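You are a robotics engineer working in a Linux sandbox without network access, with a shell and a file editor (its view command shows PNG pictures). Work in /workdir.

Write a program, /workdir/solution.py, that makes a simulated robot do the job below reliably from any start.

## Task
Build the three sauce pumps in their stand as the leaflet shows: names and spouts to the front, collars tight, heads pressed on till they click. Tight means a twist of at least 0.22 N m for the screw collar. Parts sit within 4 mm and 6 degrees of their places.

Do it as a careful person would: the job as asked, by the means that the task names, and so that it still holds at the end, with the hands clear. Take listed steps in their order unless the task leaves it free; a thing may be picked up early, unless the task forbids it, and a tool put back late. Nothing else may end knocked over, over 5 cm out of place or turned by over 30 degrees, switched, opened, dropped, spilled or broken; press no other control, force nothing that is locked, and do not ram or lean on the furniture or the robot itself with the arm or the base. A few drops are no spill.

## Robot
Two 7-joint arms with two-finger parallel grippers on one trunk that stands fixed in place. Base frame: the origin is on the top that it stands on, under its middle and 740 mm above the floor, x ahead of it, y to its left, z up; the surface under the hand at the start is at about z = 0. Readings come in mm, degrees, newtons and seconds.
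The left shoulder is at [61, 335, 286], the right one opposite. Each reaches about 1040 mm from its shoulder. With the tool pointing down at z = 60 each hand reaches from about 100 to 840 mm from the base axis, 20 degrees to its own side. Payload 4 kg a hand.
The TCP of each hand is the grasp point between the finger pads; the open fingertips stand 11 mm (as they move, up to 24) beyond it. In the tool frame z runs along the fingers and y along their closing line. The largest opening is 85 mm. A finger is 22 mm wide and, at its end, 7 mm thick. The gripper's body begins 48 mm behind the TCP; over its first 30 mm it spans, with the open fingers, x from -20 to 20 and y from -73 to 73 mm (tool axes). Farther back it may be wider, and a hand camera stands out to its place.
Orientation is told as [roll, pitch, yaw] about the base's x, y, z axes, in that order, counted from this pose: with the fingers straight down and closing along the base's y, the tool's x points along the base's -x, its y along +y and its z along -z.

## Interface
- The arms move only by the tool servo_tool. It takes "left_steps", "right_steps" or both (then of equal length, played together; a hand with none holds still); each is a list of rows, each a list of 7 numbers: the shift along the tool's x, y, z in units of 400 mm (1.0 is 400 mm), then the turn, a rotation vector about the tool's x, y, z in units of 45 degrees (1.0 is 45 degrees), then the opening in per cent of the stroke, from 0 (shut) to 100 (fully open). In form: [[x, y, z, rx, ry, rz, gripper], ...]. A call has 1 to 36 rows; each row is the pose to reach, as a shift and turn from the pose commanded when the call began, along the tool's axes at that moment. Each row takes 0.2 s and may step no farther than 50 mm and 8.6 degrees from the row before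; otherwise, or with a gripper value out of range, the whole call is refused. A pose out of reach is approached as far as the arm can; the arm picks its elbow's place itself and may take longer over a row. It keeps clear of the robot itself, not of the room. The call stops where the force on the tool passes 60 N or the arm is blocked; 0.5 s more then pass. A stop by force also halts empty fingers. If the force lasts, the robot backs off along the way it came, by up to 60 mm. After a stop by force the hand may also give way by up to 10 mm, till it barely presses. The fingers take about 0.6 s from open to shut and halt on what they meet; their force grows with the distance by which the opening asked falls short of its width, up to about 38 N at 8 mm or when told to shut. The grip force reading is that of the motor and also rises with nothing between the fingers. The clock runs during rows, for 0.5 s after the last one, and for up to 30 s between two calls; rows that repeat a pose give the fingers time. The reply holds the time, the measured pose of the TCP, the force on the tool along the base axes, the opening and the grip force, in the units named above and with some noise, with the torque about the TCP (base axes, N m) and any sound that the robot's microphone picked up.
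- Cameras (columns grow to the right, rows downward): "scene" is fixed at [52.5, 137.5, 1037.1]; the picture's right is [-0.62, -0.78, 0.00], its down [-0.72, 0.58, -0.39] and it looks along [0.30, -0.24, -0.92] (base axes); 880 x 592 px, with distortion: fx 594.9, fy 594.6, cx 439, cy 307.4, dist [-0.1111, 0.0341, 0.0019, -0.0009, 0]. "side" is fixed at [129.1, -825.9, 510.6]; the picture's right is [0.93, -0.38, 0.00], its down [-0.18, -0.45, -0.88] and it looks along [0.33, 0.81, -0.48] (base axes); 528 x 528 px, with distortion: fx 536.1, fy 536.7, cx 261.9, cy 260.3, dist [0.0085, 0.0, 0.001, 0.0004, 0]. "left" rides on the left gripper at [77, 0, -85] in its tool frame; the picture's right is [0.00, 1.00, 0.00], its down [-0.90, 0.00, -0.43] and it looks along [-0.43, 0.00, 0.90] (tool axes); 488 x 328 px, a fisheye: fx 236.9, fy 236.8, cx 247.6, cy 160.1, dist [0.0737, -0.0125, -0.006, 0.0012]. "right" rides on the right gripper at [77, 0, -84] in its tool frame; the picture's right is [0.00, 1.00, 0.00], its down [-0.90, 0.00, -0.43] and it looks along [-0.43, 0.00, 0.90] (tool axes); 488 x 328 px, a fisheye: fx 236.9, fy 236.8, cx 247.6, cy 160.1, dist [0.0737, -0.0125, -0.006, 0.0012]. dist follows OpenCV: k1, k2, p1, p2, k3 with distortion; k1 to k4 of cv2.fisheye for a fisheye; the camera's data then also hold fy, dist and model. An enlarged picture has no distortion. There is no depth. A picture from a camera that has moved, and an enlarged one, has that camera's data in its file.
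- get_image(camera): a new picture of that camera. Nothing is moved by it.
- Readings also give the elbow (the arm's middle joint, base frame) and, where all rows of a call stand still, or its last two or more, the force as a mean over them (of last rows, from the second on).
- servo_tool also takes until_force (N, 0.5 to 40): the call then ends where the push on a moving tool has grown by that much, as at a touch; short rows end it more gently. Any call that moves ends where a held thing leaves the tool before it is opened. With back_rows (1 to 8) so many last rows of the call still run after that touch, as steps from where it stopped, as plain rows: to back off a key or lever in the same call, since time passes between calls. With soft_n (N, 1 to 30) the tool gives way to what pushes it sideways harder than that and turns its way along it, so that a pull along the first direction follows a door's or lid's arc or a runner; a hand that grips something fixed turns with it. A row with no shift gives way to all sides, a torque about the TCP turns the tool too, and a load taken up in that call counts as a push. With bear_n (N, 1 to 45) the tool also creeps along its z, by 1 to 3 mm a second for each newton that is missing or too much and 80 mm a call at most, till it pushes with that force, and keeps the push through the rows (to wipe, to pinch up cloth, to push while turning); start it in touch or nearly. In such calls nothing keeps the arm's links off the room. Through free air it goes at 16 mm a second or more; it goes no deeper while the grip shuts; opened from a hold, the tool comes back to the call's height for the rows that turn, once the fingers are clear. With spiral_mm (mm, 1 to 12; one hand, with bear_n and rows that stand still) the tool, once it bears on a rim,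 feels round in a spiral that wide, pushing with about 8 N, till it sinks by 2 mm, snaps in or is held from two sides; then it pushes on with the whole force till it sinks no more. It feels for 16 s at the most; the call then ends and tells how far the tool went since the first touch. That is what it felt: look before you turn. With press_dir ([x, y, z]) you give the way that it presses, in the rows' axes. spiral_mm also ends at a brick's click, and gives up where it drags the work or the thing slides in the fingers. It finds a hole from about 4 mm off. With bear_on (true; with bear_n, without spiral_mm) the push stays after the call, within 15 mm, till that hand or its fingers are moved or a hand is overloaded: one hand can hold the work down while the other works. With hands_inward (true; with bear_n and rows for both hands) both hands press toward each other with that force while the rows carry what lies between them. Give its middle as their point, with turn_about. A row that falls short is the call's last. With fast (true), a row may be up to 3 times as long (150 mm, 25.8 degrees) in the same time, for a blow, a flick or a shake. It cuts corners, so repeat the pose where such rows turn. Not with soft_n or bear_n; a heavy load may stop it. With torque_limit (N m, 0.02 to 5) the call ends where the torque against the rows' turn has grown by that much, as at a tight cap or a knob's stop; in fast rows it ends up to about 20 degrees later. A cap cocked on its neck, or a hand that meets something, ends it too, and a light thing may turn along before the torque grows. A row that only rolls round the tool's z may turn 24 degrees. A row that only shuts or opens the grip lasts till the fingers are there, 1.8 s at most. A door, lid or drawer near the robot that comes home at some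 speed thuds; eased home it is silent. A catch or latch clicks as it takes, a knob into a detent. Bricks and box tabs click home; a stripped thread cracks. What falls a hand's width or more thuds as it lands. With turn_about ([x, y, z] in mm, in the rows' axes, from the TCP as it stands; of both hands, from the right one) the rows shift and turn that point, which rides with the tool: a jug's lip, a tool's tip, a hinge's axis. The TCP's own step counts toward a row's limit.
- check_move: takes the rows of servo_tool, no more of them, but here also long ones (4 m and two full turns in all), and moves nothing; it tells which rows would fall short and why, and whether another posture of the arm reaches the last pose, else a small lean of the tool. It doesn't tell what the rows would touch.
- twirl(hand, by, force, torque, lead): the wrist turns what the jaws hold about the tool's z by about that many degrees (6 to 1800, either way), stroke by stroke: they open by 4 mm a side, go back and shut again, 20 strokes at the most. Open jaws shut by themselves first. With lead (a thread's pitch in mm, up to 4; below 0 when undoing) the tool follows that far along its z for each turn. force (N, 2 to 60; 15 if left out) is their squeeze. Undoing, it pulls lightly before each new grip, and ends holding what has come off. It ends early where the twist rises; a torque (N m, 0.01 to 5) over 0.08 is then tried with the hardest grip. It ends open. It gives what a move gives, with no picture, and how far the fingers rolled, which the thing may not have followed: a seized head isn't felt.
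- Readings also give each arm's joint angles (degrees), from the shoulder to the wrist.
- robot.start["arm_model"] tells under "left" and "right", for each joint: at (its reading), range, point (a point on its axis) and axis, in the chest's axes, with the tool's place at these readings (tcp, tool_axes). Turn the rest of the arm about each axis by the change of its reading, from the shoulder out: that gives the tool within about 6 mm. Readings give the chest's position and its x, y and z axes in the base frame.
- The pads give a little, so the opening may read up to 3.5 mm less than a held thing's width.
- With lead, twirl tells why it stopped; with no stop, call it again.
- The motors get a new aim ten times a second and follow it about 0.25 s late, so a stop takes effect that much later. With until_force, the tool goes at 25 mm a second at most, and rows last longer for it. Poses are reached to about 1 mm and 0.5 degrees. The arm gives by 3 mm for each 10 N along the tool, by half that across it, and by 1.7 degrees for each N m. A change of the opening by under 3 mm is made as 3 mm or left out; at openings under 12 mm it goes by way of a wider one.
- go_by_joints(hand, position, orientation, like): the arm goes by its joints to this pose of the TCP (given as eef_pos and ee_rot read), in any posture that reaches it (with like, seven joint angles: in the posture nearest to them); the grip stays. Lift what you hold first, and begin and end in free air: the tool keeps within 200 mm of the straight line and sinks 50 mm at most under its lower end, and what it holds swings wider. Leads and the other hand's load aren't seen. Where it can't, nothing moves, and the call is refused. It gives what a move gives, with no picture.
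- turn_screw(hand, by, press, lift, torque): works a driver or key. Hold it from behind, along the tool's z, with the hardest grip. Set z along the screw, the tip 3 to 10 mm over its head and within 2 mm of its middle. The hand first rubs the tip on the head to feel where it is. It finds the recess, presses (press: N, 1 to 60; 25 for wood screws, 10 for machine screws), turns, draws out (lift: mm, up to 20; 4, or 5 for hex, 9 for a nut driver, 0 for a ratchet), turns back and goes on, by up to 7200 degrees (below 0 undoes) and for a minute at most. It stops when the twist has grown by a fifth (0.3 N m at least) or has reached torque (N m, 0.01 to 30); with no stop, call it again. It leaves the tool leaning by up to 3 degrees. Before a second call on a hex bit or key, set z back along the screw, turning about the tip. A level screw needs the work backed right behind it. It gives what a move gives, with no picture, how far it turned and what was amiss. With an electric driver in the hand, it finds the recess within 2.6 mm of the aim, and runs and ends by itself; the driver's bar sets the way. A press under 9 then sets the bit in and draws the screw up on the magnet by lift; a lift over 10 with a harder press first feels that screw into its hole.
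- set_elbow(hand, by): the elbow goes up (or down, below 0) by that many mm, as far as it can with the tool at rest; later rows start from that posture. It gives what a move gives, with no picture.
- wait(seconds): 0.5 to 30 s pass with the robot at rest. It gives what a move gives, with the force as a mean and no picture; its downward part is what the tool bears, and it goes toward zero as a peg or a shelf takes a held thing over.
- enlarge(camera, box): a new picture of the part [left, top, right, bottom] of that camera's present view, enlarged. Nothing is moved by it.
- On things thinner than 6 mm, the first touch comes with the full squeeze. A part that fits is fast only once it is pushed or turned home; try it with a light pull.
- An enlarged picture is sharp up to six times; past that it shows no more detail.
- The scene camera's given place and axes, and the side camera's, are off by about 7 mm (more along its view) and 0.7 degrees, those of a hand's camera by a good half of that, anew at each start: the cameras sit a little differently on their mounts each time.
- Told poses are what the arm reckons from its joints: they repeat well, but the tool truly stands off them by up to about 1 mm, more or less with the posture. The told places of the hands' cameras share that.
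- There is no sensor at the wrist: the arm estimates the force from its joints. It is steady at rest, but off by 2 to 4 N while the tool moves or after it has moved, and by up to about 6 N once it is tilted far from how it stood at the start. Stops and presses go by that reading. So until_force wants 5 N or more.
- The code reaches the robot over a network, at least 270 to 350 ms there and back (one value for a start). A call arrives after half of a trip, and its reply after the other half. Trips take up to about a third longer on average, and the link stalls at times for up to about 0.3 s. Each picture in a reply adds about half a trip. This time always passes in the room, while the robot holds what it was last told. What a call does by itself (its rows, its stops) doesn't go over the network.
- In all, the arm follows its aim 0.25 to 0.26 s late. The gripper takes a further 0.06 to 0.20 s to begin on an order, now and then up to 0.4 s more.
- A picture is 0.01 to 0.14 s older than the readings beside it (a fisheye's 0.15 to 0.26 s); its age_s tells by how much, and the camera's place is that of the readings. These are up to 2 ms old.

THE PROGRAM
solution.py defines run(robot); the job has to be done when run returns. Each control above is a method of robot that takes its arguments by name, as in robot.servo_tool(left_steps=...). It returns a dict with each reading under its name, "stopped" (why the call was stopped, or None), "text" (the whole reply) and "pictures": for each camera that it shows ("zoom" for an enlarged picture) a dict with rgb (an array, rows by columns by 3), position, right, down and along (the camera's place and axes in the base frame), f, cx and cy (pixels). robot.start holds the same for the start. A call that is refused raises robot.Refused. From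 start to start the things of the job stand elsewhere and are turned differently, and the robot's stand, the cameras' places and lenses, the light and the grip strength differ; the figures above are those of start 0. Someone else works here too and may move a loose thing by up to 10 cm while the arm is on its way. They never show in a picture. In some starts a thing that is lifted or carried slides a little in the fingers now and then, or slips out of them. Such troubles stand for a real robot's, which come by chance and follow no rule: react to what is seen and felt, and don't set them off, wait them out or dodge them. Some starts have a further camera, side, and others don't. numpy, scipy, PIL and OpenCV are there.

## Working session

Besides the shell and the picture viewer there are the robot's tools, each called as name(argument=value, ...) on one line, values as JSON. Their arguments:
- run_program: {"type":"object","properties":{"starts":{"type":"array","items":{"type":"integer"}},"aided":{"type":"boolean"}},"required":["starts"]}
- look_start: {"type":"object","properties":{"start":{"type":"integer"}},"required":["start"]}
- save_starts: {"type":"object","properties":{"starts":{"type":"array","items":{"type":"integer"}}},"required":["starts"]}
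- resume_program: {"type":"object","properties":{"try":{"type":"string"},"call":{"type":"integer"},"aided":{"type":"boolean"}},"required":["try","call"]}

Start 0 reads:
t: 0.0
left_eef_pos: [449.7, 94.5, 294.5]
left_ee_rot: [0.0, 0.0, 0.0]
left_contact_force: [0.0, 0.0, 0.0]
left_ft_torque: [0.0, 0.0, 0.0]
left_width: 85.3
left_grip_force: 0.1
left_joint angles: [13.7, 23.2, -26.0, 82.1, 10.2, 77.0, 139.8]
left_elbow: [219.7, 297.1, 674.1]
right_eef_pos: [556.9, -397.9, 263.2]
right_ee_rot: [0.1, 0.0, 0.0]
right_contact_force: [0.0, 0.0, 0.0]
right_ft_torque: [0.0, 0.0, 0.0]
right_width: 85.3
right_grip_force: 0.1
right_joint angles: [21.3, 34.0, 51.3, 78.7, -26.5, 79.7, -150.1]
right_elbow: [286.0, -250.0, 632.1]
chest position: [0.0, -0.1, 285.8]
chest axes: [[1.0, 0.0004, 0.0], [-0.0004, 1.0, 0.0], [0.0, 0.0, 1.0]]
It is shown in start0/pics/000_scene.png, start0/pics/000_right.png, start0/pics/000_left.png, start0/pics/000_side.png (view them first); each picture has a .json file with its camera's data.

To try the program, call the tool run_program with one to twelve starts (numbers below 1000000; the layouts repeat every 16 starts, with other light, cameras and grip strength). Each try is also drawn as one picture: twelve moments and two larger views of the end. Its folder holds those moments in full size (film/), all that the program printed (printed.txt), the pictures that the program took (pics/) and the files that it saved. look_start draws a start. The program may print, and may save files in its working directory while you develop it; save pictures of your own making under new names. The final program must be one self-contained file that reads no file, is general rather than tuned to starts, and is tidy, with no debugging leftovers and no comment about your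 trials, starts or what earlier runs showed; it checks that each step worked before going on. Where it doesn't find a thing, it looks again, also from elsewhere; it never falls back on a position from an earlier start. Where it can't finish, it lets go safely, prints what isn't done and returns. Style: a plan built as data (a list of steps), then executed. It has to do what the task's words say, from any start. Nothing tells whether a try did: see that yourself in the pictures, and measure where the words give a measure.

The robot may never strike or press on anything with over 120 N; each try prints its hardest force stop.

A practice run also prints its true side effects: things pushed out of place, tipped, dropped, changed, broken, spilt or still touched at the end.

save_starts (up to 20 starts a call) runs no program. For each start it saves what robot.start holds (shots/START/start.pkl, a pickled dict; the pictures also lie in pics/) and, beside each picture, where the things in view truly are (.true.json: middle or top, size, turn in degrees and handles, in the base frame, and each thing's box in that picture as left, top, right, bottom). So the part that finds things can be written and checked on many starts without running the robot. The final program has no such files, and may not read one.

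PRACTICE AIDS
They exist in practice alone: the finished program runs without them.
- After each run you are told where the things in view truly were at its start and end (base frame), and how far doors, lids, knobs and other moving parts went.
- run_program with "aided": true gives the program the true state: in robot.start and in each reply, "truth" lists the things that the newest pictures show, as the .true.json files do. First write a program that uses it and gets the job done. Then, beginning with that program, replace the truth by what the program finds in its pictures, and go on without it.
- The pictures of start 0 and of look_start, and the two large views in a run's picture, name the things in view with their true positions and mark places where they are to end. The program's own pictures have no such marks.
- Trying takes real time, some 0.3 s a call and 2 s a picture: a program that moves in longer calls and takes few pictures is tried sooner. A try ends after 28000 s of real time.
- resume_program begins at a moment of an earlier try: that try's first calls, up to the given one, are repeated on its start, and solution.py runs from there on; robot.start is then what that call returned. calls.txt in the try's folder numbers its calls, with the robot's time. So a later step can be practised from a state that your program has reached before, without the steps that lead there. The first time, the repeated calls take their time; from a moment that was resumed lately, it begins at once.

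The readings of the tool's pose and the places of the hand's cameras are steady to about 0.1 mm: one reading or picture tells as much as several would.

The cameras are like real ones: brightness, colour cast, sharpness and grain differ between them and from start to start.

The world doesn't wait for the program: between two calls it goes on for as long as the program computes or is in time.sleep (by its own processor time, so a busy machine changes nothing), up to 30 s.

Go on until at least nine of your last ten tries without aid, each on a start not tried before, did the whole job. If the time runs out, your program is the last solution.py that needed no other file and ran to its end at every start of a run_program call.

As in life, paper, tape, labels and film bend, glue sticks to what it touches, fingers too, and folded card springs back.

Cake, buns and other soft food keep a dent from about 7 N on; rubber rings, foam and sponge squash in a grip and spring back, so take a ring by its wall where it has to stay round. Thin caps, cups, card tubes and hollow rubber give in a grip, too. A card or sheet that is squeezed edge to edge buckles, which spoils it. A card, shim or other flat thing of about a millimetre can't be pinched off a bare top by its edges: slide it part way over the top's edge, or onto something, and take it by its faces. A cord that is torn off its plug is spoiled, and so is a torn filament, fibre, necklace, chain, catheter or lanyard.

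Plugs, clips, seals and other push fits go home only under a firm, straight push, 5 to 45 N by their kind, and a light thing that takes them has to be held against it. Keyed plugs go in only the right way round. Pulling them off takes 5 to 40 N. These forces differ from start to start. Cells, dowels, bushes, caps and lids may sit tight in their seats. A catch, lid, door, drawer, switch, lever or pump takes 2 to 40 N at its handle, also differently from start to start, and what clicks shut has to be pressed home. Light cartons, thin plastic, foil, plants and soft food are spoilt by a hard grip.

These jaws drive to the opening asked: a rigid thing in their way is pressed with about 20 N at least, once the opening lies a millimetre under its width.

```bash
cd /workdir; ls -laR . | head -50; cat start0/pics/*.json; nproc; free -g; python3 -c "import cv2, scipy, numpy; print(cv2.__version__, scipy.__version__, numpy.__version__)"; pip list 2>/dev/null
```

```text
.:
total 16
drwxr-xr-x  4 agent agent 4096 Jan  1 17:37 .
drwxr-xr-x 22 root  root  4096 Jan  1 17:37 ..
drwxr-xr-x  2 agent agent 4096 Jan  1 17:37 pics
drwxr-xr-x  3 agent agent 4096 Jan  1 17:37 start0

./pics:
total 8
drwxr-xr-x 2 agent agent 4096 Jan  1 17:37 .
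drwxr-xr-x 4 agent agent 4096 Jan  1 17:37 ..

./start0:
total 12
drwxr-xr-x 3 agent agent 4096 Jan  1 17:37 .
drwxr-xr-x 4 agent agent 4096 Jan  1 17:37 ..
drwxr-xr-x 2 agent agent 4096 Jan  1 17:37 pics

./start0/pics:
total 1524
drwxr-xr-x 2 agent agent   4096 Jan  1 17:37 .
drwxr-xr-x 3 agent agent   4096 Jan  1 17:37 ..
-rw-r--r-- 1 agent agent    267 Jan  1  1970 000_left.json
-rw-r--r-- 1 agent agent 234230 Jan  1  1970 000_left.png
-rw-r--r-- 1 agent agent    269 Jan  1  1970 000_right.json
-rw-r--r-- 1 agent agent 203975 Jan  1  1970 000_right.png
-rw-r--r-- 1 agent agent    275 Jan  1  1970 000_scene.json
-rw-r--r-- 1 agent agent 642816 Jan  1  1970 000_scene.png
-rw-r--r-- 1 agent agent    268 Jan  1  1970 000_side.json
-rw-r--r-- 1 agent agent 448649 Jan  1  1970 000_side.png
{"position": [373.2, 93.6, 377.9], "right": [-0.0007, 1.0, 0.0006], "down": [0.9023, 0.0003, 0.4311], "along": [0.4311, 0.0008, -0.9023], "f": 236.9, "cx": 247.6, "cy": 160.1, "fy": 236.8, "dist": [0.0737, -0.0125, -0.006, 0.0012], "model": "fisheye", "age_s": 0.236}{"position": [480.2, -398.3, 347.9], "right": [-0.001, 1.0, 0.0027], "down": [0.9022, -0.0003, 0.4314], "along": [0.4314, 0.0028, -0.9022], "f": 236.9, "cx": 247.6, "cy": 160.1, "fy": 236.8, "dist": [0.0737, -0.0125, -0.006, 0.0012], "model": "fisheye", "age_s": 0.195}{"position": [52.5, 137.5, 1037.1], "right": [-0.6244, -0.7811, 0.0], "down": [-0.7198, 0.5754, -0.3883], "along": [0.3033, -0.2424, -0.9215], "f": 594.9, "cx": 439.0, "cy": 307.4, "fy": 594.6, "dist": [-0.1111, 0.0341, 0.0019, -0.0009, 0], "model": "radial", "age_s": 0.054}{"position": [129.1, -825.9, 510.6], "right": [0.9252, -0.3794, 0.0], "down": [-0.1832, -0.4469, -0.8756], "along": [0.3322, 0.8102, -0.483], "f": 536.1, "cx": 261.9, "cy": 260.3, "fy": 536.7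, "dist": [0.0085, 0.0, 0.001, 0.0004, 0], "model": "radial", "age_s": 0.038}2
               total        used        free      shared  buff/cache   available
Mem:               3           0           3           0           0           3
Swap:              0           0           0
4.12.0 1.16.1 2.3.5
```

View /workdir/start0/pics/000_scene.png

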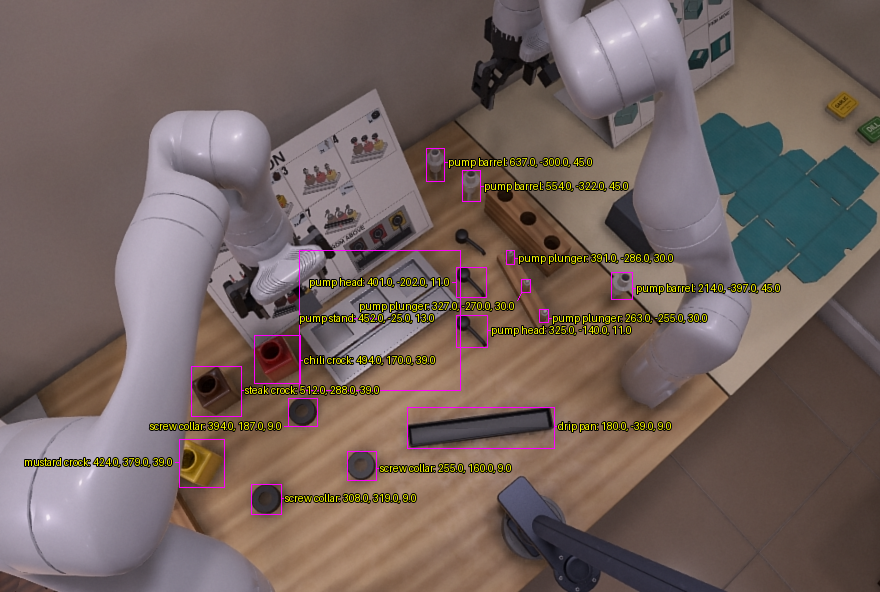

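View /workdir/start0/pics/000_right.png

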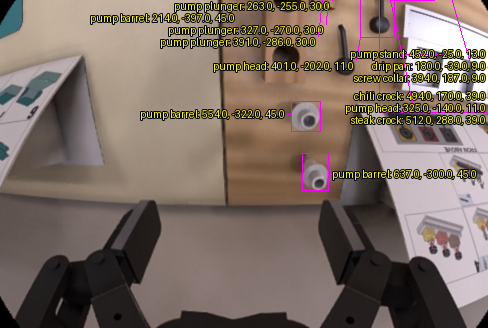

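View /workdir/start0/pics/000_left.png

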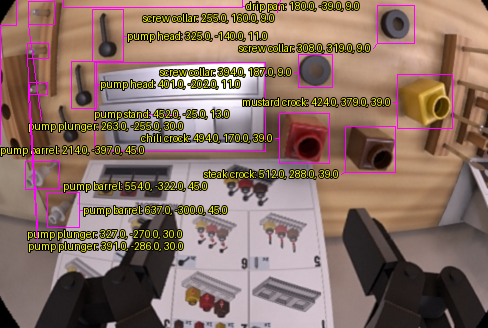

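View /workdir/start0/pics/000_side.png

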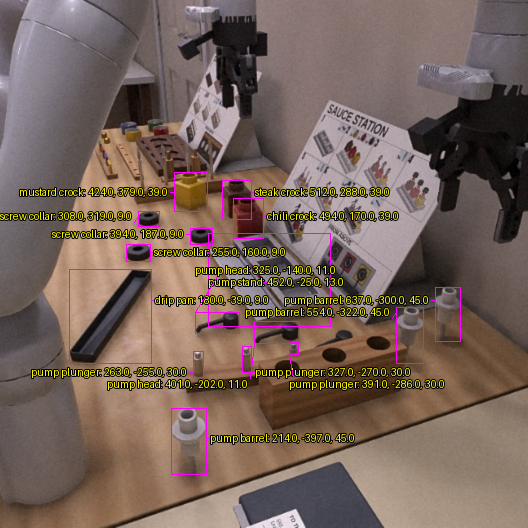

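save_starts(starts=[0,1,2,3,4,5,6,7,8,9,10,11,12,13,14,15])

```text
shots/0: start.pkl, pics/000_scene.true.json, pics/000_right.true.json, pics/000_left.true.json, pics/000_side.true.json
shots/1: start.pkl, pics/000_scene.true.json, pics/000_right.true.json, pics/000_left.true.json, pics/000_side.true.json
shots/2: start.pkl, pics/000_scene.true.json, pics/000_right.true.json, pics/000_left.true.json, pics/000_side.true.json
shots/3: start.pkl, pics/000_scene.true.json, pics/000_right.true.json, pics/000_left.true.json, pics/000_side.true.json
shots/4: start.pkl, pics/000_scene.true.json, pics/000_right.true.json, pics/000_left.true.json, pics/000_side.true.json
shots/5: start.pkl, pics/000_scene.true.json, pics/000_right.true.json, pics/000_left.true.json, pics/000_side.true.json
shots/6: start.pkl, pics/000_scene.true.json, pics/000_right.true.json, pics/000_left.true.json, pics/000_side.true.json
shots/7: start.pkl, pics/000_scene.true.json, pics/000_right.true.json, pics/000_left.true.json, pics/000_side.true.json
shots/8: start.pkl, pics/000_scene.true.json, pics/000_right.true.json, pics/000_left.true.json, pics/000_side.true.json
shots/9: start.pkl, pics/000_scene.true.json, pics/000_right.true.json, pics/000_left.true.json, pics/000_side.true.json
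shots/10: start.pkl, pics/000_scene.true.json, pics/000_right.true.json, pics/000_left.true.json, pics/000_side.true.json
shots/11: start.pkl, pics/000_scene.true.json, pics/000_right.true.json, pics/000_left.true.json, pics/000_side.true.json
shots/12: start.pkl, pics/000_scene.true.json, pics/000_right.true.json, pics/000_left.true.json, pics/000_side.true.json
shots/13: start.pkl, pics/000_scene.true.json, pics/000_right.true.json, pics/000_left.true.json, pics/000_side.true.json
shots/14: start.pkl, pics/000_scene.true.json, pics/000_right.true.json, pics/000_left.true.json, pics/000_side.true.json
shots/15: start.pkl, pics/000_scene.true.json, pics/000_right.true.json, pics/000_left.true.json, pics/000_side.true.json
```

```bash
cd /workdir; ls shots/0 shots/0/pics; cat shots/0/pics/000_scene.true.json; echo; python3 -c "
import pickle
s=pickle.load(open('shots/0/start.pkl','rb'))
for k,v in s.items():
    if k=='pictures':
        for c,p in v.items(): print(c,{a:(b if a!='rgb' else b.shape) for a,b in p.items()})
    else: print(k,':',v)
"
```

```text
shots/0:
pics
start.pkl

shots/0/pics:
000_left.json
000_left.png
000_left.true.json
000_right.json
000_right.png
000_right.true.json
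000_scene.json
000_scene.png
000_scene.true.json
000_side.json
000_side.png
000_side.true.json
{"time_s": 0.0, "things": [{"name": "pump stand", "centre": [452.0, -25.0, 13.0], "size": [270.0, 132.0, 26.0], "yaw": -90.0, "tilt": 0, "foot_top_z": [0.0, 26.0], "box": [299, 250, 460, 390]}, {"name": "steak crock", "centre": [512.0, 288.0, 39.0], "size": [56.0, 56.0, 78.0], "yaw": 87.0, "tilt": 0, "foot_top_z": [0.0, 78.0], "box": [191, 366, 241, 416]}, {"name": "pump barrel", "centre": [637.0, -300.0, 45.0], "size": [36.0, 36.0, 90.0], "yaw": 135.0, "tilt": 0, "foot_top_z": [0.0, 90.0], "box": [426, 148, 444, 181]}, {"name": "pump plunger", "centre": [263.0, -255.0, 30.0], "size": [12.0, 12.0, 50.0], "yaw": -103.0, "tilt": 0, "foot_top_z": [5.0, 55.0], "box": [539, 309, 548, 322]}, {"name": "chili crock", "centre": [494.0, 170.0, 39.0], "size": [56.0, 56.0, 78.0], "yaw": 82.0, "tilt": 0, "foot_top_z": [0.0, 78.0], "box": [254, 335, 300, 383]}, {"name": "pump barrel", "centre": [214.0, -397.0, 45.0], "size": [36.0, 36.0, 90.0], "yaw": -54.0, "tilt": 0, "foot_top_z": [0.0, 90.0], "box": [611, 272, 632, 299]}, {"name": "pump plunger", "centre": [327.0, -270.0, 30.0], "size": [12.0, 12.0, 50.0], "yaw": -103.0, "tilt": 0, "foot_top_z": [5.0, 55.0], "box": [521, 279, 530, 292]}, {"name": "mustard crock", "centre": [424.0, 379.0, 39.0], "size": [56.0, 56.0, 78.0], "yaw": -153.0, "tilt": 0, "foot_top_z": [0.0, 78.0], "box": [179, 439, 224, 487]}, {"name": "pump barrel", "centre": [554.0, -322.0, 45.0], "size": [36.0, 36.0, 90.0], "yaw": -178.0, "tilt": 0, "foot_top_z": [0.0, 90.0], "box": [462, 170, 480, 201]}, {"name": "pump plunger", "centre": [391.0, -286.0, 30.0], "size": [12.0, 12.0, 50.0], "yaw": -103.0, "tilt": 0, "foot_top_z": [5.0, 55.0], "box": [506, 250, 514, 264]}, {"name":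 "drip pan", "centre": [180.0, -39.0, 9.0], "size": [250.0, 38.0, 18.0], "yaw": -121.0, "tilt": 0, "foot_top_z": [0.0, 18.0], "box": [407, 407, 554, 448]}, {"name": "screw collar", "centre": [394.0, 187.0, 9.0], "size": [47.0, 47.0, 17.0], "yaw": 70.0, "tilt": 0, "foot_top_z": [0.0, 17.0], "box": [288, 398, 317, 426]}, {"name": "pump head", "centre": [325.0, -140.0, 11.0], "size": [26.0, 74.0, 21.0], "yaw": -86.0, "tilt": 0, "foot_top_z": [0.0, 21.0], "box": [456, 315, 487, 347]}, {"name": "screw collar", "centre": [255.0, 160.0, 9.0], "size": [47.0, 47.0, 17.0], "yaw": -68.0, "tilt": 0, "foot_top_z": [0.0, 17.0], "box": [347, 451, 376, 480]}, {"name": "pump head", "centre": [401.0, -202.0, 11.0], "size": [26.0, 74.0, 21.0], "yaw": -88.0, "tilt": 0, "foot_top_z": [0.0, 21.0], "box": [456, 267, 486, 297]}, {"name": "screw collar", "centre": [308.0, 319.0, 9.0], "size": [47.0, 47.0, 17.0], "yaw": -147.0, "tilt": 0, "foot_top_z": [0.0, 17.0], "box": [251, 484, 281, 514]}]}
stopped : None
text : t: 0.0
left_eef_pos: [449.7, 94.5, 294.5]
left_ee_rot: [0.0, 0.0, 0.0]
left_contact_force: [0.0, 0.0, 0.0]
left_ft_torque: [0.0, 0.0, 0.0]
left_width: 85.3
left_grip_force: 0.1
left_joint angles: [13.7, 23.2, -26.0, 82.1, 10.2, 77.0, 139.8]
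left_elbow: [219.7, 297.1, 674.1]
right_eef_pos: [556.9, -397.9, 263.2]
right_ee_rot: [0.1, 0.0, 0.0]
right_contact_force: [0.0, 0.0, 0.0]
right_ft_torque: [0.0, 0.0, 0.0]
right_width: 85.3
right_grip_force: 0.1
right_joint angles: [21.3, 34.0, 51.3, 78.7, -26.5, 79.7, -150.1]
right_elbow: [286.0, -250.0, 632.1]
chest position: [0.0, -0.1, 285.8]
chest axes: [[1.0, 0.0004, 0.0], [-0.0004, 1.0, 0.0], [0.0, 0.0, 1.0]]
t : 0.0
left_eef_pos : [449.7, 94.5, 294.5]
left_ee_rot : [0.0, 0.0, 0.0]
left_contact_force : [0.0, 0.0, 0.0]
left_ft_torque : [0.0, 0.0, 0.0]
left_width : 85.3
left_grip_force : 0.1
left_joint angles : [13.7, 23.2, -26.0, 82.1, 10.2, 77.0, 139.8]
left_elbow : [219.7, 297.1, 674.1]
right_eef_pos : [556.9, -397.9, 263.2]
right_ee_rot : [0.1, 0.0, 0.0]
right_contact_force : [0.0, 0.0, 0.0]
right_ft_torque : [0.0, 0.0, 0.0]
right_width : 85.3
right_grip_force : 0.1
right_joint angles : [21.3, 34.0, 51.3, 78.7, -26.5, 79.7, -150.1]
right_elbow : [286.0, -250.0, 632.1]
chest position : [0.0, -0.1, 285.8]
chest axes : [[1.0, 0.0004, 0.0], [-0.0004, 1.0, 0.0], [0.0, 0.0, 1.0]]
scene {'position': array([  52.5,  137.5, 1037.1]), 'right': array([-0.6244, -0.7811,  0.    ]), 'down': array([-0.7198,  0.5754, -0.3883]), 'along': array([ 0.3033, -0.2424, -0.9215]), 'f': 594.9, 'cx': 439.0, 'cy': 307.4, 'fy': 594.6, 'dist': array([-0.1111,  0.0341,  0.0019, -0.0009,  0.    ]), 'model': 'radial', 'age_s': 0.054, 'rgb': (592, 880, 3)}
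right {'position': array([ 480.2, -398.3,  347.9]), 'right': array([-0.001 ,  1.    ,  0.0027]), 'down': array([ 9.022e-01, -3.000e-04,  4.314e-01]), 'along': array([ 0.4314,  0.0028, -0.9022]), 'f': 236.9, 'cx': 247.6, 'cy': 160.1, 'fy': 236.8, 'dist': array([ 0.0737, -0.0125, -0.006 ,  0.0012]), 'model': 'fisheye', 'age_s': 0.195, 'rgb': (328, 488, 3)}
left {'position': array([373.2,  93.6, 377.9]), 'right': array([-7.e-04,  1.e+00,  6.e-04]), 'down': array([9.023e-01, 3.000e-04, 4.311e-01]), 'along': array([ 4.311e-01,  8.000e-04, -9.023e-01]), 'f': 236.9, 'cx': 247.6, 'cy': 160.1, 'fy': 236.8, 'dist': array([ 0.0737, -0.0125, -0.006 ,  0.0012]), 'model': 'fisheye', 'age_s': 0.236, 'rgb': (328, 488, 3)}
side {'position': array([ 129.1, -825.9,  510.6]), 'right': array([ 0.9252, -0.3794,  0.    ]), 'down': array([-0.1832, -0.4469, -0.8756]), 'along': array([ 0.3322,  0.8102, -0.483 ]), 'f': 536.1, 'cx': 261.9, 'cy': 260.3, 'fy': 536.7, 'dist': array([0.0085, 0.    , 0.001 , 0.0004, 0.    ]), 'model': 'radial', 'age_s': 0.038, 'rgb': (528, 528, 3)}
arm_model : {'left': {'at': [13.71, 23.24, -26.04, 82.1, 10.23, 77.03, 139.77], 'range': [[-175.0, 175.0], [-126.0, 126.0], [-175.0, 175.0], [2.0, 145.0], [-175.0, 175.0], [-117.0, 117.0], [-175.0, 175.0]], 'point': [[60.0, 330.0, -128.3], [61.3, 335.2, 0.0], [143.4, 321.8, 193.3], [220.2, 297.1, 387.8], [371.4, 161.0, 342.0], [450.1, 94.3, 318.2], [449.9, 94.2, 150.7]], 'axis': [[0.0, 0.0, -1.0], [0.2369, 0.9715, 0.0], [0.3833, -0.0935, 0.9189], [0.6048, 0.7773, -0.1732], [0.7441, -0.6291, -0.2249], [0.6456, 0.7637, -0.0002], [-0.0005, 0.0002, -1.0]], 'slides': [False, False, False, False, False, False, False], 'tcp': [449.9, 94.2, 8.7], 'tool_axes': [[-1.0, -0.0004, 0.0005], [-0.0004, 1.0, 0.0002], [-0.0005, 0.0002, -1.0]]},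 'right': {'at': [21.26, 34.0, 51.31, 78.66, -26.45, 79.7, -150.15], 'range': [[-175.0, 175.0], [-126.0, 126.0], [-175.0, 175.0], [2.0, 145.0], [-175.0, 175.0], [-117.0, 117.0], [-175.0, 175.0]], 'point': [[60.0, -330.0, -128.3], [61.9, -335.0, 0.0], [173.9, -298.3, 174.4], [285.9, -250.4, 346.1], [466.2, -347.1, 305.8], [556.7, -398.8, 286.8], [556.8, -398.3, 119.3]], 'axis': [[0.0, 0.0, 1.0], [-0.3626, 0.9319, 0.0], [-0.5211, -0.2028, -0.829], [0.3764, 0.8172, -0.4365], [-0.8535, 0.4891, 0.1797], [0.4975, 0.8675, 0.0019], [-0.0001, -0.0021, 1.0]], 'slides': [False, False, False, False, False, False, False], 'tcp': [556.9, -398.0, -22.7], 'tool_axes': [[-1.0, -0.0003, -0.0001], [-0.0003, 1.0, 0.0021], [0.0001, 0.0021, -1.0]]}}
```

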